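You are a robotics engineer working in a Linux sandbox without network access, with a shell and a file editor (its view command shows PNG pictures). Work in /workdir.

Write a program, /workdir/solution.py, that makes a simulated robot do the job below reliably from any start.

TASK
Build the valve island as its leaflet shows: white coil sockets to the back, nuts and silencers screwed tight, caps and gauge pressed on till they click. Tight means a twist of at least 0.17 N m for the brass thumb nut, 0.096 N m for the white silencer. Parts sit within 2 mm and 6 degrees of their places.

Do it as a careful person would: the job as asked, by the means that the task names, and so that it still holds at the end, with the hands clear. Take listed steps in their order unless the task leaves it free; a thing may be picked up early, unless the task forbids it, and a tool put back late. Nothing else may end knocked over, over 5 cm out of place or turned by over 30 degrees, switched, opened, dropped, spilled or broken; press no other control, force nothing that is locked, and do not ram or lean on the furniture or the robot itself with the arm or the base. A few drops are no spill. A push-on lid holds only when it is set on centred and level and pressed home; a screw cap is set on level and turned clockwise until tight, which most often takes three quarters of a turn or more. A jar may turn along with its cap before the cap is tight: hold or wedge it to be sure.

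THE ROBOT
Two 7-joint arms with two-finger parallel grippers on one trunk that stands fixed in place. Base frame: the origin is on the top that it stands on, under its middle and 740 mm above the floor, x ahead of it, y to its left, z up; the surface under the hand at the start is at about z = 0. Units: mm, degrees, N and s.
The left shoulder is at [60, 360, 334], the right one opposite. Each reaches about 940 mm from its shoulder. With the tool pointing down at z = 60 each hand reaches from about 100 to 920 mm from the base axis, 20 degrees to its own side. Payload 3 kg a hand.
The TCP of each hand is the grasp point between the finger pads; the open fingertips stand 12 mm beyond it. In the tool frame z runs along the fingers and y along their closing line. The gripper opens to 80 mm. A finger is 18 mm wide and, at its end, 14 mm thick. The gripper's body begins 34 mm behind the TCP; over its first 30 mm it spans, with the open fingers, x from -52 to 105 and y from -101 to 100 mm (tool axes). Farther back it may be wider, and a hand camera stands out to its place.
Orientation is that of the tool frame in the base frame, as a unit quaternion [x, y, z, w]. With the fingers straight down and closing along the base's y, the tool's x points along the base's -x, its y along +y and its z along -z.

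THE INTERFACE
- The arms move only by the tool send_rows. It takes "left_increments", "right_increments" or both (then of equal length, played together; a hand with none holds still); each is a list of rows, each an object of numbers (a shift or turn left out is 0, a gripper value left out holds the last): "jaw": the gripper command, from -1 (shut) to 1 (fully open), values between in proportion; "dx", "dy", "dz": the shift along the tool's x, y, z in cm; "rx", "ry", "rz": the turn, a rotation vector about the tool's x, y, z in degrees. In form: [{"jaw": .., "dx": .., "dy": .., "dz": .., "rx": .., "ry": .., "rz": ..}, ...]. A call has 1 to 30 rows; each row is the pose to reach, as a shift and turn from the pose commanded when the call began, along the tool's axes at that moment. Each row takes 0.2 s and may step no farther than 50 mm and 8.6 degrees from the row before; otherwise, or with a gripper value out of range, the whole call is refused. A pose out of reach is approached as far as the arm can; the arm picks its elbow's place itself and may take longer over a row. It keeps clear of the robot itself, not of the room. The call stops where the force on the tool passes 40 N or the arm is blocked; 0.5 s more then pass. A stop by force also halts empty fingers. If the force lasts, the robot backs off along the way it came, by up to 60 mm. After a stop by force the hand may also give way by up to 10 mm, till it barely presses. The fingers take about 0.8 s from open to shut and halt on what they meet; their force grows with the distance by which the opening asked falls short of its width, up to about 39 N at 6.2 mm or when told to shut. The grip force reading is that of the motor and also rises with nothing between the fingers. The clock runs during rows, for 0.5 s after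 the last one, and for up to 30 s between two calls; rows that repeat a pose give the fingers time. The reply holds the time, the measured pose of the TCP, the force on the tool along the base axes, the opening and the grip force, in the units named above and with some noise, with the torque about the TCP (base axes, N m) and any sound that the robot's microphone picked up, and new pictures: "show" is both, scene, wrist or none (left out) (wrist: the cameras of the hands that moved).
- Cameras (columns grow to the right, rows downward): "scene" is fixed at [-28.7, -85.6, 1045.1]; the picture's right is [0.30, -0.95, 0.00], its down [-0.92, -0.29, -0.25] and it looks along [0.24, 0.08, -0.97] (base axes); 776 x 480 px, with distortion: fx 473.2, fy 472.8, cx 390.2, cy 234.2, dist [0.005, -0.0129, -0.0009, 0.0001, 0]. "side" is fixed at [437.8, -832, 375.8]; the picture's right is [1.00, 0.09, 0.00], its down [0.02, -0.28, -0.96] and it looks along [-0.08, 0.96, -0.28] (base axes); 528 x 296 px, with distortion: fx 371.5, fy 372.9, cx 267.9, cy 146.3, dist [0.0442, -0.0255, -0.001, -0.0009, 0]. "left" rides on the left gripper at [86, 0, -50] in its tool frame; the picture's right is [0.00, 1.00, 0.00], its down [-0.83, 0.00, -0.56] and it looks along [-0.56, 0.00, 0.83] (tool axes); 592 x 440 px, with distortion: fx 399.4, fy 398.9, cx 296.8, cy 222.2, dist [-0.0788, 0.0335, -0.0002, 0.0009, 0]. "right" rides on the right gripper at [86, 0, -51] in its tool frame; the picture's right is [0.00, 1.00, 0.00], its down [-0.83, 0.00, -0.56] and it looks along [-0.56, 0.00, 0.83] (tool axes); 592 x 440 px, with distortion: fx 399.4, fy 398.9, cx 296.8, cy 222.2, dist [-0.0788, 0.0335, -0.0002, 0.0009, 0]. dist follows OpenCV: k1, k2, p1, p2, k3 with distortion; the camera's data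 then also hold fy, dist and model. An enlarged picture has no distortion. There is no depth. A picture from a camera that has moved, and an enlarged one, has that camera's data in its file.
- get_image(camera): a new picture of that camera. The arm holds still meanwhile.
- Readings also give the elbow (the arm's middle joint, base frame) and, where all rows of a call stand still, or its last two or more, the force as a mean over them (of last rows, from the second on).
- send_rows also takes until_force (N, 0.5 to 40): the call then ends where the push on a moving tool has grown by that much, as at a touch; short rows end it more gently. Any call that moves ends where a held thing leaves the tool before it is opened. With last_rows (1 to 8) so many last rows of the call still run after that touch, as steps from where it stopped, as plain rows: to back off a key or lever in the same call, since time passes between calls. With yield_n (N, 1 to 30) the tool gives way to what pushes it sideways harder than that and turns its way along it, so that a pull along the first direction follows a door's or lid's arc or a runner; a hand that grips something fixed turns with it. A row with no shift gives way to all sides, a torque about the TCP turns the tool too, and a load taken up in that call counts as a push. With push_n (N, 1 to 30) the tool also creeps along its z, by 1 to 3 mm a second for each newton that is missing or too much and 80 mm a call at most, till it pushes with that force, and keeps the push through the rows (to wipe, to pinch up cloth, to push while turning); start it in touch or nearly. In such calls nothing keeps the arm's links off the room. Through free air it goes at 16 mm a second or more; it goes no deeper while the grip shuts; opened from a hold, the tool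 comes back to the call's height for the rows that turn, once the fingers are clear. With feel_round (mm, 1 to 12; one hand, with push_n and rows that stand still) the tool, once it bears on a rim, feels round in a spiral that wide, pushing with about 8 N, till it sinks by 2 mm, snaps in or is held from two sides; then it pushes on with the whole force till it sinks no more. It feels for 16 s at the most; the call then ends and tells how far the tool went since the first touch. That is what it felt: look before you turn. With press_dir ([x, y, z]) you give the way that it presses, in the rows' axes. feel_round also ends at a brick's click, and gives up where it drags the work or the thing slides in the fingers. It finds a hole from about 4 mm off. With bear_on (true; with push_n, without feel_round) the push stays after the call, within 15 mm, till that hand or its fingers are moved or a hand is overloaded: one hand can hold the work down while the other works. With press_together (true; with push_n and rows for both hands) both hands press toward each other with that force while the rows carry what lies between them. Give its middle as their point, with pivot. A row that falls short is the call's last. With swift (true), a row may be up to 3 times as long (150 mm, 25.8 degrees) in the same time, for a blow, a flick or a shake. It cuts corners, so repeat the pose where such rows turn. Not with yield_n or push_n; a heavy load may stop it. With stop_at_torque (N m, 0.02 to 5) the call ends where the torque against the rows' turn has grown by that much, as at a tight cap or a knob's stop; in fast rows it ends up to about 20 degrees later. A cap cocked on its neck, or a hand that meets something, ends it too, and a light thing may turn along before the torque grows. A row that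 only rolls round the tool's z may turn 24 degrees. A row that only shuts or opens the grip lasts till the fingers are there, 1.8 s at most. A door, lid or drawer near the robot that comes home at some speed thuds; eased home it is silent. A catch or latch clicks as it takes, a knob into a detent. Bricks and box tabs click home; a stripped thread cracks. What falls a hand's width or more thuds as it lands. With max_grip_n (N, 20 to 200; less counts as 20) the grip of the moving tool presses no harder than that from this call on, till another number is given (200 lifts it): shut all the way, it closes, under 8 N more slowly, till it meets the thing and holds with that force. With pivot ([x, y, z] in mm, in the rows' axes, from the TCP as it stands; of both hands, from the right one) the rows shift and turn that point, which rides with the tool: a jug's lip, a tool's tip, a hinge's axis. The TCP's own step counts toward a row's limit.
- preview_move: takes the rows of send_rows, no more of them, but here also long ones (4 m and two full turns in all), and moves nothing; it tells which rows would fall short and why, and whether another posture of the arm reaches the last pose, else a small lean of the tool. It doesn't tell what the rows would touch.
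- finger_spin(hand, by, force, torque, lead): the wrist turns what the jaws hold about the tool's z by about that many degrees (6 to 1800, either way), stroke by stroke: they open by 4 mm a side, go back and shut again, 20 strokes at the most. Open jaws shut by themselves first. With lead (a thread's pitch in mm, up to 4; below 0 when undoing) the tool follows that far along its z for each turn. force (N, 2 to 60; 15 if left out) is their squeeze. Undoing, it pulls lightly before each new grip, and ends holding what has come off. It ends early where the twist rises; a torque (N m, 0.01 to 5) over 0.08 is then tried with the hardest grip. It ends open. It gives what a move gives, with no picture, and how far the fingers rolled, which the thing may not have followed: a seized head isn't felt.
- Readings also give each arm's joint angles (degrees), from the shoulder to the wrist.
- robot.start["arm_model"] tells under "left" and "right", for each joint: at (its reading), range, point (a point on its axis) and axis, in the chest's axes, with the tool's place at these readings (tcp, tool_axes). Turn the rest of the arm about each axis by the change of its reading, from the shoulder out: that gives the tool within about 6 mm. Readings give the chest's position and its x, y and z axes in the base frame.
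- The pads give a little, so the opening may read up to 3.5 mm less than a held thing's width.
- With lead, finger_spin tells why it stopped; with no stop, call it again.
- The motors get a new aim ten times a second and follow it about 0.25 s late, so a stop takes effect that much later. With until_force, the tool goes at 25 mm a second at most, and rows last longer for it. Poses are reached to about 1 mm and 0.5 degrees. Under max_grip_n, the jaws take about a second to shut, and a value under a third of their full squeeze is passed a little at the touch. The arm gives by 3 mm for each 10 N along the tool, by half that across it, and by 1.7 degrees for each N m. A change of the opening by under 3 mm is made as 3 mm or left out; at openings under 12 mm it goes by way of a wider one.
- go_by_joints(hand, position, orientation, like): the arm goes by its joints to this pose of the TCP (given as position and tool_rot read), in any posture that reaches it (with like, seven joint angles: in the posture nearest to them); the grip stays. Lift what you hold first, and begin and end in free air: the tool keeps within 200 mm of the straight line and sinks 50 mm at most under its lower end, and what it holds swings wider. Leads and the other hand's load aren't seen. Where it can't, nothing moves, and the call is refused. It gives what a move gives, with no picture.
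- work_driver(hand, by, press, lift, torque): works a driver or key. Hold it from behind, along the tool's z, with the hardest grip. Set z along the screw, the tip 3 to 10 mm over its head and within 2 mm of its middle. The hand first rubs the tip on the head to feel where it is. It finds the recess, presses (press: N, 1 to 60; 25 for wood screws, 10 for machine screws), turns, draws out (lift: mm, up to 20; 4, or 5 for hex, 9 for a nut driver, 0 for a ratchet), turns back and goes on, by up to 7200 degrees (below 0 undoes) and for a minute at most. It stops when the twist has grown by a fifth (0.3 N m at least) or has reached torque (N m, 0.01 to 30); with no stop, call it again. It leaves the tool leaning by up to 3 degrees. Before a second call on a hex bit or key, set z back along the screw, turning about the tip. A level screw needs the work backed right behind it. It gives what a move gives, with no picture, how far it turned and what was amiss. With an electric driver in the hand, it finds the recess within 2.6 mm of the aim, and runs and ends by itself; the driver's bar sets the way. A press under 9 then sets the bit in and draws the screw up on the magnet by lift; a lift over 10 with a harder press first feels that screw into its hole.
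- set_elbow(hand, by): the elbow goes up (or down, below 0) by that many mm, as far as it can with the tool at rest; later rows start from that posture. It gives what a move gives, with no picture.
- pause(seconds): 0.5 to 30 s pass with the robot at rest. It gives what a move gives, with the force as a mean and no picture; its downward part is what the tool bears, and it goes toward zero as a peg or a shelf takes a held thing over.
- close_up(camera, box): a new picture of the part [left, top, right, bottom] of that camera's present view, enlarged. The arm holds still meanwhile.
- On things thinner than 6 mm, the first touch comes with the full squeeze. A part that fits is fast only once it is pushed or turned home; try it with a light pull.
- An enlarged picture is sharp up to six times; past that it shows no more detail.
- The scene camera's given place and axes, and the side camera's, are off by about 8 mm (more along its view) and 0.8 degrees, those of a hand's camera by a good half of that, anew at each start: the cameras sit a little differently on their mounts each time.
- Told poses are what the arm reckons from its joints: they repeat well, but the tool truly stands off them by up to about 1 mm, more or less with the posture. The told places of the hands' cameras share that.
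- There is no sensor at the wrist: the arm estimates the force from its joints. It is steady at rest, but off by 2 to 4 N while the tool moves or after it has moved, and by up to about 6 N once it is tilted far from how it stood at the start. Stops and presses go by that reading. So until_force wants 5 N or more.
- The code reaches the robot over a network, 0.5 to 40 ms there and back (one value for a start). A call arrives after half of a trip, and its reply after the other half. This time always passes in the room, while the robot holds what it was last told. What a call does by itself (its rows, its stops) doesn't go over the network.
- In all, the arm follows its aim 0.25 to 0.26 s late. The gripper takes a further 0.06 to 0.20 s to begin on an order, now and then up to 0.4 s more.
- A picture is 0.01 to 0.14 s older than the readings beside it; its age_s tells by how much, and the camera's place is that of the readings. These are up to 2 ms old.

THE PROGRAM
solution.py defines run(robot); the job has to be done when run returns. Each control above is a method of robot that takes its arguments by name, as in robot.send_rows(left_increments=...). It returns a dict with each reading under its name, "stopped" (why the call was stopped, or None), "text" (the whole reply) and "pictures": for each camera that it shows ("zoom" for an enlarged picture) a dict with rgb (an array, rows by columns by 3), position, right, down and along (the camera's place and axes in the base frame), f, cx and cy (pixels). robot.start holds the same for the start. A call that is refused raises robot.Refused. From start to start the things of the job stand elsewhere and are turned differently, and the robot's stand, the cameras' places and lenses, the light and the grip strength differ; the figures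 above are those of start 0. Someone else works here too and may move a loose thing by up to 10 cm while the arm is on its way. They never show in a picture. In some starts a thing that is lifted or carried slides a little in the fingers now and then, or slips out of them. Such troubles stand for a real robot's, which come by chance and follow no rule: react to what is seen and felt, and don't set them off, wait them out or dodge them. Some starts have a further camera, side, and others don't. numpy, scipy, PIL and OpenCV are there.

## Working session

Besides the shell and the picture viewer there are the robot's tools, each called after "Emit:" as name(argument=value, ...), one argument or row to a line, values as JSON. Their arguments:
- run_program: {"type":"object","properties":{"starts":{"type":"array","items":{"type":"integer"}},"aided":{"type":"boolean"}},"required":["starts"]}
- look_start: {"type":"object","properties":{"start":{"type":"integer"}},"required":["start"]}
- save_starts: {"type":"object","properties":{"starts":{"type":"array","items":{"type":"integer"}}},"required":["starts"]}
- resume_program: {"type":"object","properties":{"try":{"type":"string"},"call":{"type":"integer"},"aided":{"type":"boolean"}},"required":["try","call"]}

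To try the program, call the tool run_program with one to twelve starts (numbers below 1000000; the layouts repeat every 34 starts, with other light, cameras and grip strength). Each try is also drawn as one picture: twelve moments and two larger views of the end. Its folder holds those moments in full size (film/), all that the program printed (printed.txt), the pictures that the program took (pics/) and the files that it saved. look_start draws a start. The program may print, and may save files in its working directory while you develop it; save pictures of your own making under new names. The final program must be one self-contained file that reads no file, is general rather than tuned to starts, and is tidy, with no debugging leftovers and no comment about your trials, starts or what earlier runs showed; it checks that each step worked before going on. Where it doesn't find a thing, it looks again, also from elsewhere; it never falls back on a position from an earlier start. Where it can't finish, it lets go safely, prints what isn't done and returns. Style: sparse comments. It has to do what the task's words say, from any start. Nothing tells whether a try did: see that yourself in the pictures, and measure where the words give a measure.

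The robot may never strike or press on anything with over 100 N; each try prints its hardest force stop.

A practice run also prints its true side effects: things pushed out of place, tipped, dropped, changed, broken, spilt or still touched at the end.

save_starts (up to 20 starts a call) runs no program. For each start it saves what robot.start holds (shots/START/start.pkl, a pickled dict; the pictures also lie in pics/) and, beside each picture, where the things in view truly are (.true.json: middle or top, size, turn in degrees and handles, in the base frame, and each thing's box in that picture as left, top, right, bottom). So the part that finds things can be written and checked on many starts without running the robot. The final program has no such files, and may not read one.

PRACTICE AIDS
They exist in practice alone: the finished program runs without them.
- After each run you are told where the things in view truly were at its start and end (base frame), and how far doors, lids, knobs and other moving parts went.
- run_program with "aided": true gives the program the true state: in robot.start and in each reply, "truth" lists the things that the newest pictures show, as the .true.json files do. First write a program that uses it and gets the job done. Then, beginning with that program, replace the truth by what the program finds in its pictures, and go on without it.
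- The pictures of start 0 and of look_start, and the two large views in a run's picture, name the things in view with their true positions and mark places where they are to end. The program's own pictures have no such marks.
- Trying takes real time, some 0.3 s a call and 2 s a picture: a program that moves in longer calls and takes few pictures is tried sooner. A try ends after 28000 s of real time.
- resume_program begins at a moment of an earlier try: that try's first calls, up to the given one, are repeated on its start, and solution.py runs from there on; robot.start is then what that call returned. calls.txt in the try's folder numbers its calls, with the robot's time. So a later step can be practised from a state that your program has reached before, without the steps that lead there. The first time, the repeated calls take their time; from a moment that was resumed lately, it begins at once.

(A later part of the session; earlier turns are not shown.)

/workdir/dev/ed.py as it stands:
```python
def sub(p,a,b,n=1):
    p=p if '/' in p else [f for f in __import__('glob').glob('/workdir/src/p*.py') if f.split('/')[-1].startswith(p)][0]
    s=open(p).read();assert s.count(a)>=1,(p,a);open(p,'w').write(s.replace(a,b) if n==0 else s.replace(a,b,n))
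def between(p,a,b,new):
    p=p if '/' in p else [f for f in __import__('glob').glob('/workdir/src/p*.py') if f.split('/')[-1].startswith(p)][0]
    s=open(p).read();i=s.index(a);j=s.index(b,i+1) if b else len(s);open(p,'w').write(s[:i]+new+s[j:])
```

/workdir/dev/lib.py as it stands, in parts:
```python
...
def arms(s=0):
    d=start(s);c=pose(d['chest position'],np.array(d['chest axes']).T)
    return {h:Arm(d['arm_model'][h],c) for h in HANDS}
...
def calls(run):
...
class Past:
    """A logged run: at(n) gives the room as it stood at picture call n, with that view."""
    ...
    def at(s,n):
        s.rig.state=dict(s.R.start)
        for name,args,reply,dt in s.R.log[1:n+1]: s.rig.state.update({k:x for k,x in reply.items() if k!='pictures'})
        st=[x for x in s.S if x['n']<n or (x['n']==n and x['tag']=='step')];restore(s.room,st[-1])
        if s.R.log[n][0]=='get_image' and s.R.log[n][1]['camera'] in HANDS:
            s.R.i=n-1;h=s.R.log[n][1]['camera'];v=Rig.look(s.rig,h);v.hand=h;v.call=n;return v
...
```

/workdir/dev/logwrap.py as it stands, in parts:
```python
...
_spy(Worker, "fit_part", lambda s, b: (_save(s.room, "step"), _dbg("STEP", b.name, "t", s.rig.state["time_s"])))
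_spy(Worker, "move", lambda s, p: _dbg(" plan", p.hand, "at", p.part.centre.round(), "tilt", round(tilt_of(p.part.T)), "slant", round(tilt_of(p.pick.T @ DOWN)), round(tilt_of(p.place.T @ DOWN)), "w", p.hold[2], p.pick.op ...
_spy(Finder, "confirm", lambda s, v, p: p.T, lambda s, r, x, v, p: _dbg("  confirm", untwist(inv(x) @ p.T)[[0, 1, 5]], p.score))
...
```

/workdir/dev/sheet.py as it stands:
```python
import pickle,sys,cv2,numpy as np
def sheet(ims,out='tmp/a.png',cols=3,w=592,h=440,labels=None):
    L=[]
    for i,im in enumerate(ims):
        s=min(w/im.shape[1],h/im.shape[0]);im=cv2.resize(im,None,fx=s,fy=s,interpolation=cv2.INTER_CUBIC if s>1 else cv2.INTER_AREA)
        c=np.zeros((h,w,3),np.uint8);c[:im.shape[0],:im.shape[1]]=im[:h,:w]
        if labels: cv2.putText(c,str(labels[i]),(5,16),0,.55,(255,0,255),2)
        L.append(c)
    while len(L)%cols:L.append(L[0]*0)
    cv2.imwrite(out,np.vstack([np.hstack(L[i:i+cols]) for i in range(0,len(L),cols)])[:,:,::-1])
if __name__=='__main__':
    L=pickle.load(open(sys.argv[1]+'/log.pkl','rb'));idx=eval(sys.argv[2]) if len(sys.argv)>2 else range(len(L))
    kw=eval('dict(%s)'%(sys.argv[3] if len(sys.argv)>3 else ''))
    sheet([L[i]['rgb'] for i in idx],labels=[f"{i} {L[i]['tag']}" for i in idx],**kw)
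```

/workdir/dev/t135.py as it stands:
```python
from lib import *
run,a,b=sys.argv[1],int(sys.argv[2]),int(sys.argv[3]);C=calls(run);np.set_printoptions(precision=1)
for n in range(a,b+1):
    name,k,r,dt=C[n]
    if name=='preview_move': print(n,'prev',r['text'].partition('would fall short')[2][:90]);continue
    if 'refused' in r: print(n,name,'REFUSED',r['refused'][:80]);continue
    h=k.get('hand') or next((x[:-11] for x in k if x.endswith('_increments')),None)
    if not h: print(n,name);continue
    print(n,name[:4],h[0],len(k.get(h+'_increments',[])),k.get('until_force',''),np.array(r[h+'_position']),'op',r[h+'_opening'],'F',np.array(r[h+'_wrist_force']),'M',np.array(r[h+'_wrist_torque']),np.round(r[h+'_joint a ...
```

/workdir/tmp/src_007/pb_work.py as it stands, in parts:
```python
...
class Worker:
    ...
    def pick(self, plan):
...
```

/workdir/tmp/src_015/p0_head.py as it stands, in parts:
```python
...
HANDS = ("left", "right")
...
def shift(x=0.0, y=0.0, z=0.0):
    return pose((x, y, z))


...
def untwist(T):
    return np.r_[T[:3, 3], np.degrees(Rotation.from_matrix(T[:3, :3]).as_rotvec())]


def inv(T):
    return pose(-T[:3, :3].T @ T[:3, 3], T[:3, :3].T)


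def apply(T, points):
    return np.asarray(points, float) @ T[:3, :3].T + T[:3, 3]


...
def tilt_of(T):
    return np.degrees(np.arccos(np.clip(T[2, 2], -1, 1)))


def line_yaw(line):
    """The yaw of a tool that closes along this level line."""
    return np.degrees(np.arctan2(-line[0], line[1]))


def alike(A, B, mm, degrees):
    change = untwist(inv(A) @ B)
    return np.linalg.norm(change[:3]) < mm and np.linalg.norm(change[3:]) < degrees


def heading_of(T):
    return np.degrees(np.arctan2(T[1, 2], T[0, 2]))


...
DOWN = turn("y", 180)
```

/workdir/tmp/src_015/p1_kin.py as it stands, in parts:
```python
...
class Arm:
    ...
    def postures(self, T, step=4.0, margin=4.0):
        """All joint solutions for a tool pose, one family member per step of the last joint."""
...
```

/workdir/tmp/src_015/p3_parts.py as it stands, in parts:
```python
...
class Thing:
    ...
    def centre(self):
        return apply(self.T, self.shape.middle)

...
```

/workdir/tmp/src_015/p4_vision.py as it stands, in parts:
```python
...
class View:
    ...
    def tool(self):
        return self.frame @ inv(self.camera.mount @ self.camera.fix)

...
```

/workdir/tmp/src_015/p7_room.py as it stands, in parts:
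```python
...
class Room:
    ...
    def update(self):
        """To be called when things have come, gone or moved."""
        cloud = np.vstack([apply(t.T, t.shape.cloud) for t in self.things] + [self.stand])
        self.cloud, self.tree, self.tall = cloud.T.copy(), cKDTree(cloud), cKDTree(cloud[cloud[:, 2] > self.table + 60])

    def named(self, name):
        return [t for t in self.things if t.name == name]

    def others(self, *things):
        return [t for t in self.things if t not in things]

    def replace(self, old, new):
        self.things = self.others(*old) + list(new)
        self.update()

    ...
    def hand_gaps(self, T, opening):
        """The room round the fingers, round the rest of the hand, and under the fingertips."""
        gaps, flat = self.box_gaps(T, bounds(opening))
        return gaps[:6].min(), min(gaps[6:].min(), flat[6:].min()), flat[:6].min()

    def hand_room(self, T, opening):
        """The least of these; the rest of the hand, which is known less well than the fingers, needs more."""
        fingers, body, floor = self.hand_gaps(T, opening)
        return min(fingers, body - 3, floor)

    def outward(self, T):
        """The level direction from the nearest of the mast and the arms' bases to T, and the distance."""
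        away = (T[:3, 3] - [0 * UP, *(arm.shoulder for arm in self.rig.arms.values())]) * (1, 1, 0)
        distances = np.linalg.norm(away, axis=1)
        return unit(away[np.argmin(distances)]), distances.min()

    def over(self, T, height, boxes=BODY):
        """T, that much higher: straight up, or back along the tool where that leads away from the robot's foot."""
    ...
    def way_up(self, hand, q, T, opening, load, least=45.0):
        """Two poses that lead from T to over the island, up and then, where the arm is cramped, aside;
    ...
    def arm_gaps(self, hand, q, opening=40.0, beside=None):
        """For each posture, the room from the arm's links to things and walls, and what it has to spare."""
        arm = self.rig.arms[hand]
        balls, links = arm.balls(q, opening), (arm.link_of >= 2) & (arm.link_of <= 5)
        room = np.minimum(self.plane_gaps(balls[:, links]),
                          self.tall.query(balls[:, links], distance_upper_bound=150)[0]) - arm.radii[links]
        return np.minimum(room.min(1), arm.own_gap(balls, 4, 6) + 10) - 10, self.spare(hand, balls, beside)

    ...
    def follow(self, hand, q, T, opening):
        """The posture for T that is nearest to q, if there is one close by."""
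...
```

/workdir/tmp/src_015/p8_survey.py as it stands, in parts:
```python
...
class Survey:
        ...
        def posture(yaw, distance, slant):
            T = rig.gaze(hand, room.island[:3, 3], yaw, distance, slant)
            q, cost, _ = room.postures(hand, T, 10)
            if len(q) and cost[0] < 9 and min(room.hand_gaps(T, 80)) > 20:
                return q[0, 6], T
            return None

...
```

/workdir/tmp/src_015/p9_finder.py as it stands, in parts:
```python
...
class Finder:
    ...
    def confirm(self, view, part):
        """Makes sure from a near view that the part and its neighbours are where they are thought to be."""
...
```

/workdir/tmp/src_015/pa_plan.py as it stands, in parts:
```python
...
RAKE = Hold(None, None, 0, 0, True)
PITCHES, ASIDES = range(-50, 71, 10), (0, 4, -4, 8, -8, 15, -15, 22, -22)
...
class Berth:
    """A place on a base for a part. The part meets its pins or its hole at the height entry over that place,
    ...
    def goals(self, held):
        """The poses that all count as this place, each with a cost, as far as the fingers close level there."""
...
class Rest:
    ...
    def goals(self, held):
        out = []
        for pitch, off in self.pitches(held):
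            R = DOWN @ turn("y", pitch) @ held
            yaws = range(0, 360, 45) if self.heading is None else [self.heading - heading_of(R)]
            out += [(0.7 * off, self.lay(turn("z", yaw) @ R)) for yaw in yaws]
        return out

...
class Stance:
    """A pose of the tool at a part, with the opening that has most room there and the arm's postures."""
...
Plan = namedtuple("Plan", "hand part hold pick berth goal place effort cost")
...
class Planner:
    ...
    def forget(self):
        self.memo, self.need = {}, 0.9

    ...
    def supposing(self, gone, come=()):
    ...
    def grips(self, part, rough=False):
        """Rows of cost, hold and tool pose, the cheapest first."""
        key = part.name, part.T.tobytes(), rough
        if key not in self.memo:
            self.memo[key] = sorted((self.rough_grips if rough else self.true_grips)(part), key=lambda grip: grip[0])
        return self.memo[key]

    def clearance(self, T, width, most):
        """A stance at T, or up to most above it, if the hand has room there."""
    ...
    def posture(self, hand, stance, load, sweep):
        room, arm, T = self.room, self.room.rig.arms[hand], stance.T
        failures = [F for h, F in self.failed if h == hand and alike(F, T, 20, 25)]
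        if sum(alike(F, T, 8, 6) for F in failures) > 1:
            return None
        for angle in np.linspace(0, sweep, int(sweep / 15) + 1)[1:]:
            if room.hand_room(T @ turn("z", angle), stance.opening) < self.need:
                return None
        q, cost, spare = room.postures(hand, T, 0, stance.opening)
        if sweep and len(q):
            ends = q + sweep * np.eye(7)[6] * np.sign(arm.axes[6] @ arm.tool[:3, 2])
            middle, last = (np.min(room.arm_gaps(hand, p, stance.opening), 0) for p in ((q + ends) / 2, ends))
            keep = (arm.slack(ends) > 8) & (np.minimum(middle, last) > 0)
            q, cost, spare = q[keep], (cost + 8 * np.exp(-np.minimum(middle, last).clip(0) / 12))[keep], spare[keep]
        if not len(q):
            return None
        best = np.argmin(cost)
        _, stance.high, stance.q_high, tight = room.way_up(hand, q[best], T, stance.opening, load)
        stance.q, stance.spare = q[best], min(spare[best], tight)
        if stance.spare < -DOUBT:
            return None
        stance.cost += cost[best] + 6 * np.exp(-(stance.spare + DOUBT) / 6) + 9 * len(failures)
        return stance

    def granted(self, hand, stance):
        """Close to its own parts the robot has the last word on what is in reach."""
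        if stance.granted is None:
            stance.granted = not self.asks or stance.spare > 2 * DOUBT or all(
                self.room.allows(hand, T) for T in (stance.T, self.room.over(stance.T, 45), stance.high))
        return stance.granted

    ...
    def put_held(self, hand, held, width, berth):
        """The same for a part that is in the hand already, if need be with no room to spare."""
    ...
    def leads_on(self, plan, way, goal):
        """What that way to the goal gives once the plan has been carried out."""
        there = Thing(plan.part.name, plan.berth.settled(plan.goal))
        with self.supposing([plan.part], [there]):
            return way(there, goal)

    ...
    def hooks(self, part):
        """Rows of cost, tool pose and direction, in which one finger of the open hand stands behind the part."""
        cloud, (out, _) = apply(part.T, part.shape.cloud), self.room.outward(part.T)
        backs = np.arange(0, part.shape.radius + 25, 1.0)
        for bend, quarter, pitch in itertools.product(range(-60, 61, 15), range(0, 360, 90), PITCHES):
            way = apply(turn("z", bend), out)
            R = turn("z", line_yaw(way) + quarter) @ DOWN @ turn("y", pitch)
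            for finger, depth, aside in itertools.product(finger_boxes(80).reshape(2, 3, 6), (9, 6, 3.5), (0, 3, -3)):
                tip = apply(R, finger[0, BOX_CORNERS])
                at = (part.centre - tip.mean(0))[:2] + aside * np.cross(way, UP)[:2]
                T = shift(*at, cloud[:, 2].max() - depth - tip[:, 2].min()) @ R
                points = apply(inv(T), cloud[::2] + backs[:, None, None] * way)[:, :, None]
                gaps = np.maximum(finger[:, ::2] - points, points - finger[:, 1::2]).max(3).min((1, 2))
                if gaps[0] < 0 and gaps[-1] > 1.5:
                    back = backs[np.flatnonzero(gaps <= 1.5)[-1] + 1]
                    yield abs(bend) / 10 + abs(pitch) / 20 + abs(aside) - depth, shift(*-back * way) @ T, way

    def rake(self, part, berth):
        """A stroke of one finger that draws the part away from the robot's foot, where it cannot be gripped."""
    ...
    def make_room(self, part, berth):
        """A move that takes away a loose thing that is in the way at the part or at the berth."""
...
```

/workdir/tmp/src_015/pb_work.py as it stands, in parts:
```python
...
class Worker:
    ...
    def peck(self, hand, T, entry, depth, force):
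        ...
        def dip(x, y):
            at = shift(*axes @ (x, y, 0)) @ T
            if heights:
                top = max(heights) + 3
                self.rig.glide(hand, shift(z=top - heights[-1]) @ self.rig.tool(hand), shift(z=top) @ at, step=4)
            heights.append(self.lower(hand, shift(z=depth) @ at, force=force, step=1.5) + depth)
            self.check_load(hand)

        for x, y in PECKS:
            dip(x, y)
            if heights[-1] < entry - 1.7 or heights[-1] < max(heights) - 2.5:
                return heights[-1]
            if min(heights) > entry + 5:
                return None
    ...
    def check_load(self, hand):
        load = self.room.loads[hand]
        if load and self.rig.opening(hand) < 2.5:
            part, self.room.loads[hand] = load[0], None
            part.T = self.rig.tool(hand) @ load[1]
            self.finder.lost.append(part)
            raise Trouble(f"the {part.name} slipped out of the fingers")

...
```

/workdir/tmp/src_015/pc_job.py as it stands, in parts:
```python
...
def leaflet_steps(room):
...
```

```bash
cd /workdir/dev; for r in 109 114; do echo == $r; grep -v "denied\|confirm\|drift\|peck\|#\|in_hand" ../runs/015_start$r/dbg.txt | grep -B9 -A3 "declines all\|no free way" | cut -c1-170 | head -50; done
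```

```text
== 109
616   declined left [ 239. -411.  142.] [ 72.  61.   9.  51.  -9.  69. -85.] [26.]
618   TROUBLE go_by_joints was refused: it found no way there; nothing moved
619   declined left [ 239. -411.  182.] [ 72.  59.  10.  49.  -9.  73. -85.] [30.]
621   TROUBLE go_by_joints was refused: it found no way there; nothing moved
622   declined left [ 239. -411.  182.] [ 72.  59.  10.  49.  -9.  73. -85.] [30.]
627   TROUBLE go_by_joints was refused: it found no way there; nothing moved
628   declined left [ 239. -411.  142.] [ 72.  61.   9.  51.  -9.  69. -85.] [26.]
634   TROUBLE go_by_joints was refused: it found no way there; nothing moved
635   declined left [ 239. -411.  142.] [ 72.  61.   9.  51.  -9.  69. -85.] [26.]
638   TROUBLE the robot declines all ways for the arm
668  plan left at [ 239. -411.    8.] tilt 0 slant 0 0 w 24.5 38.5 lift 0.0 0.0 cost 7.85 to manifold   nut
672   TROUBLE go_by_joints was refused: it found no way there; nothing moved
673   declined left [ 239. -411.  142.] [  72.   61.    9.   51.   -9.   69. -115.] [26.]
675   TROUBLE go_by_joints was refused: it found no way there; nothing moved
676   declined left [ 239. -411.  182.] [  72.   59.   10.   49.   -9.   73. -115.] [30.]
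678   TROUBLE go_by_joints was refused: it found no way there; nothing moved
679   declined left [ 239. -411.  182.] [  72.   59.   10.   49.   -9.   73. -115.] [30.]
684   TROUBLE go_by_joints was refused: it found no way there; nothing moved
685   declined left [ 239. -411.  142.] [  72.   61.    9.   51.   -9.   69. -115.] [26.]
690   TROUBLE go_by_joints was refused: it found no way there; nothing moved
691   declined left [ 239. -411.  142.] [  72.   61.    9.   51.   -9.   69. -115.] [26.]
694   TROUBLE the robot declines all ways for the arm
722  plan left at [ 239. -411.    8.] tilt 0 slant 0 0 w 24.5 38.5 lift 0.0 0.0 cost 8.35 to manifold   nut
726   TROUBLE go_by_joints was refused: it found no way there; nothing moved
727   declined left [ 239. -411.  142.] [  72.   61.    9.   51.   -9.   69. -145.] [26.]
730   TROUBLE go_by_joints was refused: it found no way there; nothing moved
731   declined left [ 239. -411.  142.] [  72.   61.    9.   51.   -9.   69. -145.] [26.]
736   TROUBLE go_by_joints was refused: it found no way there; nothing moved
737   declined left [ 239. -411.  142.] [  72.   61.    9.   51.   -9.   69. -145.] [26.]
743   TROUBLE go_by_joints was refused: it found no way there; nothing moved
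744   declined left [ 239. -411.  142.] [  72.   61.    9.   51.   -9.   69. -145.] [26.]
746   TROUBLE go_by_joints was refused: it found no way there; nothing moved
748   TROUBLE the robot declines all ways for the arm
813  plan right at [ 239. -411.    8.] tilt 0 slant 0 0 w 24.5 38.5 lift 0.0 0.0 cost 28.29 to manifold   nut
824    > send_rows {'right hand out of reach, approached as far as the arm can': "row 7 (row 7: the arm would meet the robot's body; short by 17.0 mm an"}
833   stop 6.17
== 114
537   verify [ 0.11 -0.77  0.   -1.3  -0.    0.2 ] 0.9
538 STEP blue valve t 365.8
538  plan right at [473. 401.  34.] tilt 0 slant 20 20 w 9 23 lift 0.0 0.0 cost 13.5 to manifold   blue valve
558   verify [ 0.68  0.34  0.27  0.3  -0.26  1.29] 0.56
558 STEP red valve t 399.8
558  plan right at [379. 133.  34.] tilt 0 slant 0 0 w 9 23 lift 0.0 0.0 cost 3.97 to manifold   red valve
578   verify [ 0.83  0.26  0.    0.2  -0.58 -0.66] 0.45
578 STEP green valve t 429.1
695  plan right at [-35. 212.  34.] tilt 0 slant 30 30 w 9 23 lift 0.0 0.0 cost 24.63 to manifold   green valve
696   TROUBLE there is no free way for the arm
799  plan right at [-35. 212.  34.] tilt 0 slant 30 30 w 9 23 lift 0.0 0.0 cost 25.44 to manifold   green valve
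806   TROUBLE go_by_joints was refused: it found no way there; nothing moved
817   TROUBLE go_by_joints was refused: it found no way there; nothing moved
```

```bash
cd /workdir/dev; cat > t145.py <<'E'
from lib import *
np.set_printoptions(precision=1)
run,n0,n1=sys.argv[1],int(sys.argv[2]),int(sys.argv[3])
P=Past(run);C=calls(run)
for i in range(n0,n1+1):
    nm,a,r,dt=C[i];print(i,nm,(r.get('stopped') or '')[:80],r.get('left_position'),r.get('left_tool_rot'),r.get('left_opening'),(r.get('text','').partition('would fall short')[2])[:150] if nm=='preview_move' else r.get('refused',''))
E
python3 t145.py 015_start102 1724 1736; python3 t145.py 015_start109 614 620; sed -n 1,60p lib.py | grep -n "class Past" -A32
```

```text
1724 send_rows  [317.2, -96.9, 142.5] [0.933, -0.359, -0.028, 0.01] 54.1 
1725 go_by_joints  [336.5, -191.4, 125.5] [0.996, 0.037, -0.081, 0.013] 54.1 
1726 go_by_joints  [323.0, -301.6, 143.8] [0.921, 0.38, -0.082, 0.035] 54.1 
1727 preview_move  None None None 
1728 send_rows  [326.6, -297.9, 108.2] [0.921, 0.379, -0.082, 0.036] 54.1 
1729 get_image  None None None 
1730 send_rows  [324.2, -302.4, 32.9] [0.922, 0.379, -0.078, 0.033] 54.1 
1731 send_rows  [324.3, -302.5, 33.0] [0.921, 0.379, -0.08, 0.029] 38.6 
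1732 send_rows  [323.6, -301.5, 166.9] [0.921, 0.379, -0.08, 0.029] 38.6 
1733 go_by_joints  [323.0, -301.7, 144.6] [0.921, 0.379, -0.081, 0.036] 38.6 
1734 preview_move  None None None 
1735 send_rows  [324.4, -302.9, 77.5] [0.921, 0.379, -0.08, 0.03] 38.6 
1736 send_rows  [324.1, -301.1, 33.3] [0.921, 0.379, -0.08, 0.029] 38.6 
614 go_by_joints  [534.4, -151.4, 399.5] [0.827, 0.559, 0.059, -0.009] 38.1 
615 go_by_joints  None None None it found no way there; nothing moved
616 preview_move  None None None : row 27 (row 27: the arm would meet the other arm; short by 16.0 mm and 2.0 degrees; no clear posture reaches the last pose from here; it does with t
617 go_by_joints  [535.4, -150.5, 438.5] [0.827, 0.559, 0.058, -0.009] 38.1 
618 go_by_joints  None None None it found no way there; nothing moved
619 preview_move  None None None : row 27 (row 27: the arm would meet the other arm; short by 8.0 mm and 1.0 degrees; no clear posture reaches the last pose from here; it does with th
620 go_by_joints  [536.7, -150.2, 478.9] [0.826, 0.56, 0.058, -0.009] 38.1 
```

```bash
cd /workdir/dev; cat > t146.py <<'E'
from lib import *
import collections
np.set_printoptions(precision=1)
P=Past('015_start121');n=[x['n'] for x in P.S if x['tag']=='step' and x['n']>900][0];P.at(n);room=P.room;room.allows=lambda h,T:True
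pl=Planner(room);part=min(room.named('nut'),key=lambda t:np.linalg.norm(t.centre[:2]-(127,266)));berth=[b for b in leaflet_steps(room) if b.name=='nut'][1]
print(part.centre,room.outward(part.T),[(t.name,t.centre) for t in room.others(part) if np.linalg.norm(t.centre-part.centre)<200])
C=collections.Counter();cloud=apply(part.T,part.shape.cloud);opts=[]
with pl.supposing([part]):
    for cost,T,way in pl.hooks(part):
        strokes=[l*way for l in (10,20,30,40,50)]
        if room.hand_room(T,80)<=1: C['room']+=1
        elif not all(min(room.hand_room(shift(*s)@T,80),*room.tree.query(cloud+s)[0])>1 for s in strokes): C['stroke']+=1
        else: opts.append((cost,T,way))
print(C,len(opts))
res=[]
for cost,T,way in opts:
    for h in HANDS:
        q=room.rig.arms[h].postures(T,6.)
        if len(q):
            g,s=room.arm_gaps(h,q,80);res.append((round(np.minimum(g,s).max()),h,round(tilt_of(T@DOWN)),round(heading_of(T)),T[:3,3].round(),round(line_yaw(T[:3,1]))))
res.sort(key=lambda r:-r[0]);print(*res[:12],sep='\n')
# best spare of real grips
res=[]
for rough in (0,1):
  for base,hold,T in pl.grips(part,rough):
    st=pl.clearance(T,hold.width,5.)
    for h in HANDS if st else ():
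        q=room.rig.arms[h].postures(st.T,6.)
        if len(q):
            g,s=room.arm_gaps(h,q,st.opening);res.append((round(np.minimum(g,s).max()),rough,h,round(tilt_of(T@DOWN)),round(heading_of(T)),st.T[:3,3].round(),st.opening))
res.sort(key=lambda r:-r[0]);print(*res[:8],sep='\n')
E
timeout 400 python3 t146.py; python3 t145.py 015_start121 744 747;  python3 t145.py 015_start121 778 791
```

```text
[127.6 266.6   7.6] (array([ 0.6, -0.8, -0. ]), np.float64(115.2950364671413)) [('manifold', array([292.9, 230. ,  41.9])), ('fittings', array([292.9, 230. ,  11.1])), ('silencer', array([169.4, 169.6,   9.2])), ('seal', array([292.9, 281. ,  30.6])), ('seal', array([292.9, 247. ,  30.6])), ('seal', array([292.9, 213. ,  30.7])), ('seal', array([292.9, 179. ,  30.7])), ('block', array([292.9, 213. ,  49.2])), ('blue valve', array([293. , 281. ,  67.6])), ('red valve', array([293. , 247. ,  67.6])), ('green valve', array([293. , 179. ,  67.7])), ('bar', array([278. , 230. ,  69.2])), ('nut', array([278. , 318. ,  80.6]))]
Counter({'room': 8199, 'stroke': 97}) 74
(-5, 'left', 40, 156, array([121., 241.,  27.]), -24)
(-5, 'right', 40, 156, array([121., 241.,  27.]), -24)
(-6, 'left', 20, 156, array([121., 241.,  24.]), 156)
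(-6, 'right', 20, 156, array([121., 241.,  24.]), 156)
(-6, 'left', 20, 156, array([121., 241.,  26.]), 156)
(-6, 'right', 20, 156, array([121., 241.,  26.]), 156)
(-6, 'left', 40, 156, array([121., 241.,  24.]), -24)
(-6, 'right', 40, 156, array([121., 241.,  24.]), -24)
(-6, 'left', 40, 171, array([128., 240.,  21.]), -9)
(-6, 'right', 40, 171, array([128., 240.,  21.]), -9)
(-7, 'left', 40, 156, array([121., 241.,  21.]), -24)
(-7, 'right', 40, 156, array([121., 241.,  21.]), -24)
(-5, 1, 'left', 50, 75, array([125., 258.,  16.]), 38)
(-5, 1, 'right', 50, 75, array([125., 258.,  16.]), 38)
(-7, 1, 'left', 50, 75, array([126., 260.,  16.]), 38)
(-7, 1, 'right', 50, 75, array([126., 260.,  16.]), 38)
(-8, 0, 'left', 50, 75, array([126., 262.,  16.]), 38.5)
(-8, 0, 'right', 50, 75, array([126., 262.,  16.]), 38.5)
(-8, 1, 'left', 50, 75, array([126., 262.,  16.]), 38)
(-8, 1, 'right', 50, 75, array([126., 262.,  16.]), 38)
744 preview_move  None None None : row 1 (row 1: the arm would meet the robot's body; short by 38.0 mm and 21.0 degrees; no clear posture reaches the last pose from here; it does with
745 go_by_joints  [320.1, 469.2, 620.3] [0.001, 1.0, 0.0, -0.001] 30.4 
746 go_by_joints  [320.1, 469.2, 620.3] [0.001, 1.0, 0.0, -0.001] 30.4 
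747 preview_move  None None None : row 1 (row 1: the arm would meet the robot's body; short by 306.0 mm and 51.0 degrees; no clear posture reaches the last pose from here; it does wit
778 preview_move  None None None : row 1 (row 1: the arm would meet the robot's body; short by 9.0 mm and 2.0 degrees; no clear posture reaches the last pose from here)
779 preview_move  None None None : row 1 (row 1: the arm would meet the robot's body; short by 265.0 mm and 19.0 degrees; no clear posture reaches the last pose from here; it does wit
780 preview_move  None None None : row 1 (row 1: the arm would meet the robot's body; short by 11.0 mm and 1.0 degrees; no clear posture reaches the last pose from here; it does with 
781 send_rows  [320.2, 469.1, 620.3] [0.001, 1.0, 0.0, -0.001] 30.4 
782 go_by_joints  [320.1, 469.2, 620.3] [0.001, 1.0, 0.0, -0.001] 30.4 
783 go_by_joints  [320.1, 469.2, 620.3] [0.001, 1.0, 0.0, -0.001] 30.4 
784 go_by_joints  [320.1, 469.1, 620.3] [0.001, 1.0, 0.0, -0.001] 30.4 
785 go_by_joints  [320.1, 469.3, 620.3] [0.001, 1.0, 0.0, -0.001] 30.4 
786 go_by_joints  [320.1, 469.2, 620.3] [0.001, 1.0, 0.0, -0.001] 30.4 
787 go_by_joints  [320.2, 469.0, 620.3] [0.001, 1.0, 0.0, -0.001] 30.4 
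788 go_by_joints  [319.9, 469.6, 620.3] [0.001, 1.0, 0.0, -0.001] 30.4 
789 preview_move  None None None : row 9 (row 9: the arm would meet the robot's body; short by 18.0 mm and 0.0 degrees; no clear posture reaches the last pose from here; it does with 
790 go_by_joints  [320.0, 469.4, 620.3] [0.001, 1.0, 0.0, -0.001] 30.4 
791 preview_move  None None None : row 5 (row 5: the arm would meet the robot's body; short by 19.0 mm and 0.0 degrees; no clear posture reaches the last pose from here; it does with 
```

```bash
cd /workdir/dev; grep -n "class Past" -A30 lib.py | head -50; for r in 102 109 117; do grep -B6 -A3 "passed its limit" ../runs/015_start$r/dbg.txt | cut -c1-150 | head -24; echo; done
```

```text
96:class Past:
97-    """A logged run: at(n) gives the room as it stood at picture call n, with that view."""
98-    def __init__(s,run):
99-        s.R=Replay(run);s.S=states(f'/workdir/runs/{run}');s.rig=Rig(s.R);s.room=Room(s.rig);s.sv=Survey(s.room);s.F=Finder(s.sv)
100-        s.pics=[i for i,c in enumerate(s.R.log) if c[0]=='get_image']
101-    def at(s,n):
102-        s.rig.state=dict(s.R.start)
103-        for name,args,reply,dt in s.R.log[1:n+1]: s.rig.state.update({k:x for k,x in reply.items() if k!='pictures'})
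104-        st=[x for x in s.S if x['n']<n or (x['n']==n and x['tag']=='step')];restore(s.room,st[-1])
105-        if s.R.log[n][0]=='get_image' and s.R.log[n][1]['camera'] in HANDS:
106-            s.R.i=n-1;h=s.R.log[n][1]['camera'];v=Rig.look(s.rig,h);v.hand=h;v.call=n;return v
107-def save(name,ims,cols=3,w=None):
108-    H=max(i.shape[0] for i in ims);W=max(i.shape[1] for i in ims);rows=-(-len(ims)//cols)
109-    out=np.zeros((rows*H,cols*W,3),np.uint8)
110-    for k,i in enumerate(ims): out[k//cols*H:k//cols*H+i.shape[0],k%cols*W:k%cols*W+i.shape[1]]=i
111-    if w and out.shape[1]>w: out=cv2.resize(out,None,fx=w/out.shape[1],fy=w/out.shape[1],interpolation=cv2.INTER_AREA)
112-    cv2.imwrite(f'/workdir/tmp/{name}.png',out[:,:,::-1])
113-def marked(view,shape,T,others=(),size=330,r=None):
114-    """Crop with edge points, green where borne out."""
115-    o=Outline(view,shape,T,others,3.);c=view.project(apply(T,shape.middle));r=r or int(shape.radius*view.focal[0]/np.linalg.norm(view.eye-apply(T,shape.middle)))+8;z=size/(2*r)
116-    M=np.float32([[z,0,(r-c[0])*z],[0,z,(r-c[1])*z]]);im=cv2.warpAffine(view.rgb,M,(size,size),flags=cv2.INTER_CUBIC)
117-    if o.count:
118-        off,m=o.peaks(1.5);g=np.exp(-.5*off**2)*np.minimum(m/.6,1)
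119-        for p,x in zip(o.uv,g): cv2.circle(im,tuple(((M@np.r_[p,1])*8).astype(int).tolist()),10,(int(255*(1-x)),int(255*x),0),-1,cv2.LINE_AA,3)
120-    cv2.putText(im,'%.2f f%.2f'%(rate([view],shape,T,others),tone_fill(view,shape,T,others)),(3,16),0,.55,(255,255,0),1)
121-    return im
885   confirm [ 1.12  0.4  -1.55] 0.77
893   TROUBLE go_by_joints was refused: it found no way there; nothing moved
899   in_hand [-1.37 -0.06  0.22 -0.1   0.62  0.3 ] 0.84 op [23.8, 24.7]
899   drift [ 1.29 -0.18  0.5   0.02]
902   stop 6.27
902   peck 6.27
903    # finger_spin  [-85.22 -14.68  66.43] op 37.4 280.0 4 the force on the tool passed its limit at 43 N (the readings 
903   TROUBLE the nut could not be turned (the force on the tool passed its limit at 43 N (the readings are from after the stop); the commanded pose i
905  plan right at [279. 119.  80.] tilt 0 slant 0 0 w 24.5 38.5 lift 0.0 0.0 cost 2.18 to manifold INPLACE  nut
914   confirm [-3.66 -1.   -6.05] 0.54
922   stop 4.61

549   stop 5.91
549   peck 5.91
550    # finger_spin  [-88.14 -14.91  63.94] op 37.4 540.0 4  
552    # finger_spin  [-88.01 -14.72  62.37] op 37.4 540.0 4  
554    # finger_spin  [-87.92 -14.92  60.97] op 37.4 328.0 3  
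561   stop 3.99
564    > send_rows {'stopped': 'stopped in row 14 (left hand): the force on the tool passed its limit ', 'stopped in row 14 (left hand)': 'the force o
564   stop 21.47
568    # finger_spin  [-87.71 -14.72  61.48] op 37.4 540.0 4  
570    # finger_spin  [-87.38 -14.82  61.21] op 36.3 172.0 2  
576    > send_rows {'stopped': 'stopped in row 15 (left hand): the force on the tool passed its limit ', 'stopped in row 15 (left hand)': 'the force o
576   stop 19.22
580   drift [ 0.51  0.02  0.31 -0.16]
580   verify [ 0.01 -0.14  0.42  0.05  0.16  0.  ] 0.78

891   confirm [ 0.68 -0.11 -1.3 ] 0.88
900   in_hand [ 0.14  0.02  1.23 -0.25  5.49  0.16] 0.53 op [38.6, 32.1]
900   drift [ 0.01  0.4  -0.04 -0.03]
903   stop 5.46
903   peck 1.46
904    # send_rows 22 [-130.93    3.34   24.28] op 38.6    
905    > send_rows {'stopped': 'stopped in row 10 (left hand): the force on the tool passed its limit ', 'heard': 'snap', 'stopped in row 10 (left han
905    # send_rows 34 [-130.23    2.84   21.88] op 38.6    snap
908   drift [ 0.15 -0.02 -0.27 -0.04]
908   verify [-0.09 -0.1   0.72  0.25 -0.2  -0.  ] 0.81
```

```bash
cd /workdir/dev; for r in 118 121; do n=$(grep "STEP bar" ../runs/015_start$r/dbg.txt | cut -d' ' -f1); W=150 ./d.sh 015_start$r $n $((n+60)) | grep -v denied | head -22; echo; done; sed -n 22,48p ../src/p1_kin.py
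```

```text
320 drift [-0.18 0.04 -0.05 0.11]
320 verify [0.19 -0.9 0.88 -0.34 -0.26 -0.7 ] 0.54
320 STEP bar t 401.5
320 plan right at [398. 401. 18.] tilt 0 slant 10 10 w 16 30 lift 0.0 2.0 cost 14.07 to manifold bar
326 confirm [-0.41 -0.51 0.05] 0.96
335 in_hand [-0.24 -0.11 0.13 0.01 -0.11 0.03] 0.81 op [22.6, 15.5]
335 drift [0.65 -0.1 -0.17 0.39]
337 peck 3.89
340 drift [0.35 0.1 -0.03 0.1 ]
340 TROUBLE the bar is not home
340 plan right at [278. 130. 72.] tilt 2 slant 0 2 w 16 30 lift 0.0 1.0 cost 7.06 to manifold bar
345 confirm [-0.05 -0.19 0.07] 0.98
353 in_hand [-0.39 -0.14 0.41 -0.02 -0.76 -0.04] 0.79 op [22.6, 15.5]
353 drift [0.36 0.15 -0.05 0.03]
356 peck 0.81
359 drift [0.24 0.22 0.14 0.04]
359 verify [-0.21 -0.35 0.91 0.11 0.63 -0.01] 0.98
359 STEP nut t 458.7
364 plan right at [202. 215. 8.] tilt 0 slant 0 0 w 24.5 38.5 lift 0.0 0.0 cost 4.53 to manifold nut
369 confirm [-0.26 0.24 -3.81] 0.8
377 in_hand [-0.2 -0.11 -0.11 -0.03 0.1 -0.01] 0.79 op [22.6, 23.3]
377 drift [-0.65 0.53 -0.61 0.04]

576 drift [0.09 -0.29 0.11 -0.03]
576 verify [-0.16 0.32 0.28 0.49 0.19 1.43] 0.76
576 STEP bar t 549.6
576 plan left at [448. 520. 18.] tilt 0 slant 20 20 w 16 30 lift 0.0 3.0 cost 23.7 to manifold bar
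585 confirm [0.32 0.41 0.01] 0.95
594 in_hand [-0.01 0.14 0.02 0.06 -0.19 -0.14] 0.65 op [15.2, 22.4]
594 drift [0.26 0.13 -0.01 -0. ]
596 peck 3.12
599 drift [0.32 0.15 0.03 0.01]
599 TROUBLE the bar is not home
599 plan right at [278. 230. 72.] tilt 1 slant 0 1 w 16 30 lift 0.0 1.0 cost 4.61 to manifold bar
610 confirm [3.27 -0.08 -0.01] 0.92
618 in_hand [-0.08 0.16 0.27 -0.01 0.13 -0.19] 0.64 op [30.4, 15.2]
618 drift [-0.55 -0.34 -0.34 0.01]
621 stop 19.75
624 stop 19.65
627 stop 6.75
627 peck 6.25
628 > send_rows {'stopped': 'stopped in row 3 (right hand): it sank and bears again, or is held fro', 'the right tool went since the first touch': '[-
628 # send_rows [11.06 -15.1 51.48] op 15.2 stopped in row 3 (right hand): it sank and bears again, or i 
631 drift [-0.14 0.02 0.01 -0.04]
631 verify [-0.03 -0.21 0.93 0.27 -0.42 -0.01] 0.95

    mid = ca[:, None] * a + cb[:, None] * b + side[:, None] * np.cross(a, b)
    return angle_about(a, mid, v), angle_about(b, u, mid), rest > 0


def ball_row(a, b, radius, count):
    return [[*p, radius] for p in np.linspace(a, b, count)]


# Balls, as centre and radius, that fill the foot and each link; from the shoulder, with every joint at zero.
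FOOT_BALLS = np.array([[4, 0, -277, 73], [3, 0, -231, 76], [-68, 0, -259, 73]], float)
LINK_BALLS = [[[-2, 0, -147, 40], [-14, 10, -62, 45], [-6, 6, 11, 55], [-8, -81, 10, 42], [-8, -75, -20, 34]],
              [[0, 75, 19, 53], [0, 0, 70, 56], [0, 0, 140, 56], [0, 37, 70, 56]],
              [[0, 0, 250, 56], [82, 0, 316, 56], [80, 52, 317, 55], [41, 28, 283, 56]],
              [[82, -56, 316, 56], [5, 0, 386, 55], [41, -28, 350, 56]],
              [[0, 0, 490, 55], [20, 10, 547, 48], [-3, 35, 625, 38], [8, 92, 720, 33]],
              [[11, 0, 709, 61], [-44, 0, 700, 46], [-83, 0, 663, 42], [-76, 0, 703, 51]]]
# The same in tool axes for the flange, the gripper's body, the camera, the back plate and a shut finger.
HAND_BALLS = ([[0, 0, -142, 41]] + ball_row((0, -70, -108), (0, 70, -108), 24, 2)
              + ball_row((0, -67, -86), (0, 67, -86), 26, 4) + ball_row((0, -82, -48), (0, 82, -48), 18, 5)
              + [[100, -10, -58, 2], [100, 10, -58, 2], [-16, 0, -62, 38]])
FINGER_BALLS = np.array([[0, 8, 2, 11], [0, 12, -22, 12]], float)
# The camera mast and its head, in the base frame.
MAST_BALLS = np.array(ball_row((0, 0, 105), (-162, 0, 800), 20, 22) + [[-175, 0, 890, 110]], float)


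class Arm:
    """Kinematics of one arm, and balls that enclose its links."""
```

```bash
cd /workdir/dev; cat > t147.py <<'E'
from lib import *
import collections
np.set_printoptions(precision=1)
for run,n in (('015_start102',1729),('015_start102',1754),('015_start105',1204)):
    P=Past(run);v=P.at(n);room=P.room;room.allows=lambda h,T:True;part=room.named('gauge')[0];P.F.confirm(v,part)
    for name,args,reply,dt in P.R.log[n+1:n+3]: P.rig.state.update({k:x for k,x in reply.items() if k!='pictures'})
    held=inv(P.rig.tool('left'))@part.T;held[1,3]-=apply(held,(0,0,27))[1];room.replace([part],[]);print(untwist(inv(DOWN)@held),part.T[:3,3],tilt_of(part.T))
    pl=Planner(room);b=leaflet_steps(room)[-1];pl.need=-.8
    for c,goal in b.goals(held):
        T=goal@inv(held);g=room.hand_gaps(T,45)
        if min(g[0],g[1]-3)>-4:
            st=pl.clearance(T,40,0);print('  ',round(heading_of(T)),np.array(g),st and [ (len(room.postures('left',T,0,st.opening)[0]),pl.posture('left',copy.copy(st),(part,held),0) is not None)])
E
timeout 300 python3 t147.py; timeout 100 python3 t135.py 015_start109 557 566 | cut -c1-200
```

```text
[ -4.1   0.2 -32.1  11.6   4.2 134.2] [ 324.3 -303.    -0.7] 0.0002567375575450063
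   -94 [ 8.8 12.4 36.9] [(47, False)]
   -79 [ 8.9  7.1 36.9] [(62, False)]
   -64 [ 8.   0.1 36.9] None
   -139 [ 8.7 10.2 36.9] [(45, False)]
   -124 [ 8.8 14.5 36.9] [(41, False)]
   -109 [ 8.8 14.9 36.9] [(41, False)]
[ -4.   -0.1 -32.9  11.1   5.1 132.1] [ 324.2 -302.3   -0.7] 0.00047889472088003345
   -90 [ 9.7 12.6 38. ] [(41, False)]
   -75 [ 9.7  7.3 38. ] [(61, False)]
   -60 [ 8.1  0.5 38. ] None
   -135 [ 9.8 10.4 38. ] [(44, True)]
   -120 [ 9.7 14.7 38. ] [(39, False)]
   -105 [ 9.7 15.1 38. ] [(43, False)]
[ -5.3   0.  -33.2  12.    4.4 139. ] [ 284.5 -313.3    0. ] 0.0007232702514113978
   -90 [10.2 11.5 38.3] [(43, False)]
   -75 [10.2  6.3 38.3] [(61, False)]
   -60 [ 6.9  0.8 38.3] None
   -45 [-2.1 -0.8 38.3] None
   60 [10.2 -0.3 38.3] None
   -135 [10.2  9.4 38.3] [(45, False)]
   -120 [10.2 13.7 38.3] [(40, False)]
   -105 [10.3 14.  38.3] [(47, False)]
557 send l 3  [278.8  18.1 119.5] op 37.4 F [-0.8 -1.  -3.1] M [ 0.1 -0.2 -0.2] [ -10    4   65  155   -9   23 -143] 
558 send l 1  [278.8  18.1 119.5] op 0.0 F [-0.7 -0.9 -3. ] M [ 0.1 -0.2 -0.2] [ -10    4   65  155   -9   23 -143] 
559 send l 5  [277.7 -35.8 119.7] op 0.0 F [ 1.2  1.  -1.2] M [-0.1  0.2 -0.1] [   2   14   55  146  -25   28 -128] 
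560 send l 26 6 [278.9 -35.6  85.5] op 0.0 F [0.7 0.6 0.9] M [-0.1  0.1 -0.2] [  10   20   46  144  -35   25 -120] stopped in row 26 (left hand): the force on t
561 send l 3 6 [278.9 -35.6  85.5] op 0.0 F [ 0.6 -0.6  0.6] M [ 0.1  0.  -0.2] [  10   20   46  144  -35   25 -120] stopped in row 3 (left hand): the force on th
562 send l 3  [279.1 -35.2 119.6] op 0.0 F [ 1.6 -1.4 -1.8] M [ 0.1 -0.  -0.1] [   2   14   55  146  -25   28 -128] 
563 send l 5  [278.6  18.4 119.2] op 0.0 F [-0.1 -0.4 -0.9] M [ 0.1 -0.1 -0.2] [ -11    4   66  155  -10   23 -142] 
564 send l 26 6 [278.3  17.6 103. ] op 0.0 F [-0.5  0.1 -2.5] M [ 0.  -0.2 -0.1] [  -4   10   57  154  -22   22 -133] stopped in row 14 (left hand): the force on t
565 send l 2  [279.1  18.6 118.8] op 0.0 F [ 0.5  0.5 -1.5] M [-0.1  0.  -0.2] [ -11    4   66  155  -10   23 -142] 
566 send l 1  [278.9  18.4 118.8] op 38.1 F [ 0.2  0.2 -2.2] M [-0.1  0.  -0.2] [ -11    5   66  155  -10   23 -142] 
```

```bash
cd /workdir/dev; cat > t148.py <<'E'
from lib import *
np.set_printoptions(precision=1,suppress=True)
for run,n in (('015_start102',1729),):
    P=Past(run);v=P.at(n);room=P.room;room.allows=lambda h,T:True;part=room.named('gauge')[0];P.F.confirm(v,part)
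    for name,args,reply,dt in P.R.log[n+1:n+3]: P.rig.state.update({k:x for k,x in reply.items() if k!='pictures'})
    held=inv(P.rig.tool('left'))@part.T;held[1,3]-=apply(held,(0,0,27))[1];room.replace([part],[])
    pl=Planner(room);b=leaflet_steps(room)[-1];pl.need=-.8;arm=P.rig.arms['left']
    for c,goal in b.goals(held):
        T=goal@inv(held);st=pl.clearance(T,40,0)
        if st:
            q,c,s=room.postures('left',T,0,st.opening);r=room.way_up('left',q[0],T,st.opening,(part,held))
            print(round(heading_of(T)),q[0],s[0].round(),r[0][:3,3],r[1][:3,3],r[2],r[3])
            for z in (45,90,140):
                qq,cc,ss=room.postures('left',shift(z=z)@T,0,st.opening);print('     ',z,len(qq),len(qq) and (qq[0],ss.max().round()),room.follow('left',q[0],shift(z=z)@T,st.opening))
E
timeout 300 python3 t148.py | cut -c1-220
```

```text
-94 [-21.   18.1  36.2 163.3 -81.4   1.    5. ] 114.0 [293.9 160.3  94.9] [293.9 160.3 165.2] None -inf
      45 33 (array([-71.2,  30.1,  84.4, 168.5, -72.6,  21.4,  -7. ]), np.float64(122.0)) None
      90 10 (array([ 96.6, -57.1, -84. , 169.4, -75.4,  49.2,  -7. ]), np.float64(133.0)) None
      140 5 (array([-11.5, -51. ,  59.6, 169.5,  64.6,  58.1, -97. ]), np.float64(33.0)) None
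-79 [  17.7   17.2    3.5  152.6 -124.5   -8.7   71. ] 109.0 [293.5 160.3  94.9] [293.5 160.3 165.2] None -inf
      45 37 (array([150.3,  31. , -91.7, 167.9,  86.9,  33.9, -97. ]), np.float64(111.0)) [  36.4   10.5   -9.5  148.7 -147.2  -17.5  101. ]
      90 24 (array([157.1,  65. , -98.5, 169.7,  87.6,  67.3, -91. ]), np.float64(122.0)) None
      140 3 (array([ 96.2, -80.5, -76.8, 169.4, -76.6,  73.4,  11. ]), np.float64(23.0)) None
-139 [  70.4    8.5  -22.3  164.2   59.2   15.2 -145. ] 87.0 [294.8 159.8  94.9] [294.8 159.8 165.2] None -inf
      45 27 (array([-70.7,  46.6,  83.9, 164.8, -70.2,  41.2, -55. ]), np.float64(106.0)) [  51.7   -5.2  -10.5  169.8   28.4   18.6 -121. ]
      90 20 (array([101.2, -60.4, -85.1, 165.4, -67.8,  57.2, -55. ]), np.float64(73.0)) None
      140 29 (array([103. , -87. , -78.9, 163.1, -70.8,  84.4, -49. ]), np.float64(74.0)) None
-124 [  77.8    9.4  -27.7  163.7   70.3   14.6 -139. ] 80.0 [294.5 160.1  94.9] [294.5 160.1 165.2] None -inf
      45 21 (array([-72.6,  51. ,  83.1, 165.5, -76.9,  43. , -37. ]), np.float64(104.0)) None
      90 10 (array([  -4.2,  -24.1,   51.2,  169.2,   52.4,   36.5, -121. ]), np.float64(40.0)) None
      140 16 (array([ -16.7,  -49.9,   60.9,  166.4,   61.3,   63.5, -127. ]), np.float64(64.0)) None
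-109 [-36.4  22.7  50.5 164.1 -74.2   7.9 -19. ] 92.0 [294.2 160.2  94.9] [294.2 160.2 165.2] None -inf
      45 25 (array([-74.2,  55.1,  82.4, 166.2, -83.3,  45.4, -19. ]), np.float64(110.0)) [-71.4  34.5  84.3 167.7 -69.9  26.3 -25. ]
      90 9 (array([ 97.1, -54.6, -83.4, 168.5, -70.1,  47.9, -25. ]), np.float64(35.0)) None
      140 11 (array([  -8.7,  -44.6,   54.5,  168.7,   58.2,   55. , -109. ]), np.float64(43.0)) None
```

```bash
cd /workdir/dev; cat > e3.py <<'E'
from ed import *
sub('pa','itertools.product(range(-60, 61, 15), range(0, 360, 90), PITCHES)','itertools.product(range(-90, 91, 15), range(0, 360, 90), PITCHES)')
sub('pb','''        self.check_load(hand)
        return self.planner.put_held(hand, self.room.loads[hand][1], self.hold.width, berth)
''','''        self.check_load(hand)
        try:
            return self.planner.put_held(hand, self.room.loads[hand][1], self.hold.width, berth)
        except Trouble:
            self.planner.failed.append((hand, self.source.T))
            raise
''')
sub('pa','''        failures = [F for h, F in self.failed if h == hand and alike(F, T, 20, 25)]
''','''        failures = [F for h, F in self.failed if h == hand and alike(F, T, 20, 180)]
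''')
sub('pa',''' + 9 * len(failures)''',''' + sum(3 + 6 * alike(F, T, 20, 25) for F in failures)''')
E
python3 e3.py; sed -i 's/(p.berth.spot.round(), p.berth.tilt, round(tilt_of(p.goal)))/(p.goal[:3, 3].round(), round(tilt_of(p.goal)))/' logwrap.py; timeout 400 python3 t146.py | sed -n 2,10p; grep -n "def alike" -A4 ../src/p0_head.py
```

```text
Counter({'room': 11805, 'stroke': 157}) 128
(11, 'left', 50, 126, array([ 75., 222.,  21.]), -54)
(11, 'right', 50, 126, array([ 75., 222.,  21.]), -54)
(10, 'left', 50, 126, array([ 75., 222.,  24.]), -54)
(10, 'right', 50, 126, array([ 75., 222.,  24.]), -54)
(9, 'left', 50, 126, array([ 75., 222.,  26.]), -54)
(9, 'right', 50, 126, array([ 75., 222.,  26.]), -54)
(8, 'left', 50, 126, array([ 74., 225.,  21.]), -54)
(8, 'right', 50, 126, array([ 74., 225.,  21.]), -54)
79:def alike(A, B, mm, degrees):
80-    change = untwist(inv(A) @ B)
81-    return np.linalg.norm(change[:3]) < mm and np.linalg.norm(change[3:]) < degrees
82-
83-
```

```bash
cd /workdir/dev; cat > e4.py <<'E'
from ed import *
between('pa','''    def rake(self, part, berth):''','''    def make_room(self''','''    def rake(self, part, berth):
        """A stroke of one finger that draws the part away from the robot's foot, where it cannot be gripped."""
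        room, options, useless, cloud = self.room, [], [], apply(part.T, part.shape.cloud)
        with self.supposing([part]):
            for cost, T, way in self.hooks(part) if room.outward(part.T)[1] < 150 else ():
                for length in range(0, 111, 10) if (gap := room.hand_room(T, 80)) > 1 else ():
                    stroke = shift(*length * way)
                    if length and min(room.hand_room(stroke @ T, 80), *room.tree.query(apply(stroke, cloud))[0]) < 1:
                        break
                    if length in (50, 80, 110):
                        options.append((cost + 12 * np.exp(-gap / 2) + length / 5, T, stroke))
        for (cost, T, stroke), hand in itertools.product(sorted(options, key=lambda option: option[0]), HANDS):
            goal = stroke @ part.T
            if any(alike(goal, G, 3, 1) for G in useless) or room.hand_room(T, 80) < 1:
                continue
            stance, end = (self.posture(hand, Stance(P, 0.0, 80, cost), None, 0) for P in (T, stroke @ T))
            if stance and end and self.granted(hand, stance):
                plan = Plan(hand, part, RAKE, stance, Berth(part.name, goal, None), goal, stance, cost, cost)
                if self.leads_on(plan, self.approach, berth):
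                    return plan
                useless.append(goal)
        return None

''')
E
cat ed.py; python3 e4.py; grep -n "def make_room" -B3 -A3 ../src/pa_plan.py; cat > t149.py <<'E'
from lib import *
np.set_printoptions(precision=1)
for run,name,xy,k in (('015_start121','nut',(127,266),900),('015_start121','cap',(78,-4),1300)):
    P=Past(run);n=[x['n'] for x in P.S if x['tag']=='step' and x['n']>k][0];P.at(n);room=P.room;room.allows=lambda h,T:room.postures(h,T)[2].max(initial=-99)>3
    pl=Planner(room);part=min(room.named(name),key=lambda t:np.linalg.norm(t.centre[:2]-xy));berth=[b for b in leaflet_steps(room) if b.name==name][1 if name=='nut' else 2]
    t=time.time();pl.forget();p=pl.rake(part,berth)
    print(round(time.time()-t),p and (p.hand,p.pick.T[:3,3],round(tilt_of(p.pick.T@DOWN)),round(heading_of(p.pick.T)),'spare',round(p.pick.spare),np.array(room.hand_gaps(p.pick.T,p.pick.opening)),'over',room.over(p.pick.T,45)[:3,3],p.pick.high[:3,3],p.goal[:3,3],round(p.cost,1)),flush=True)
E
timeout 500 python3 t149.py
```

```text
def sub(p,a,b,n=1):
    p=p if '/' in p else [f for f in __import__('glob').glob('/workdir/src/p*.py') if f.split('/')[-1].startswith(p)][0]
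    s=open(p).read();assert s.count(a)>=1,(p,a);open(p,'w').write(s.replace(a,b) if n==0 else s.replace(a,b,n))
def between(p,a,b,new):
    p=p if '/' in p else [f for f in __import__('glob').glob('/workdir/src/p*.py') if f.split('/')[-1].startswith(p)][0]
    s=open(p).read();i=s.index(a);j=s.index(b,i+1) if b else len(s);open(p,'w').write(s[:i]+new+s[j:])
430-                useless.append(goal)
431-        return None
432-
433:    def make_room(self, part, berth):
434-        """A move that takes away a loose thing that is in the way at the part or at the berth."""
435-        def distance(thing):
436-            return min(np.linalg.norm(thing.centre - part.centre), np.linalg.norm(thing.centre - berth.T[:3, 3]) + 40)
27 None
12 ('left', array([94.9, 42. , 25.3]), 50, 147, 'spare', 60, array([ 1.7,  6.2, 10.5]), 'over', array([140.1,  13.2,  70.3]), array([140.1,  13.2, 144.8]), array([120.6, -30.5,   0.1]), np.float64(14.5))
```

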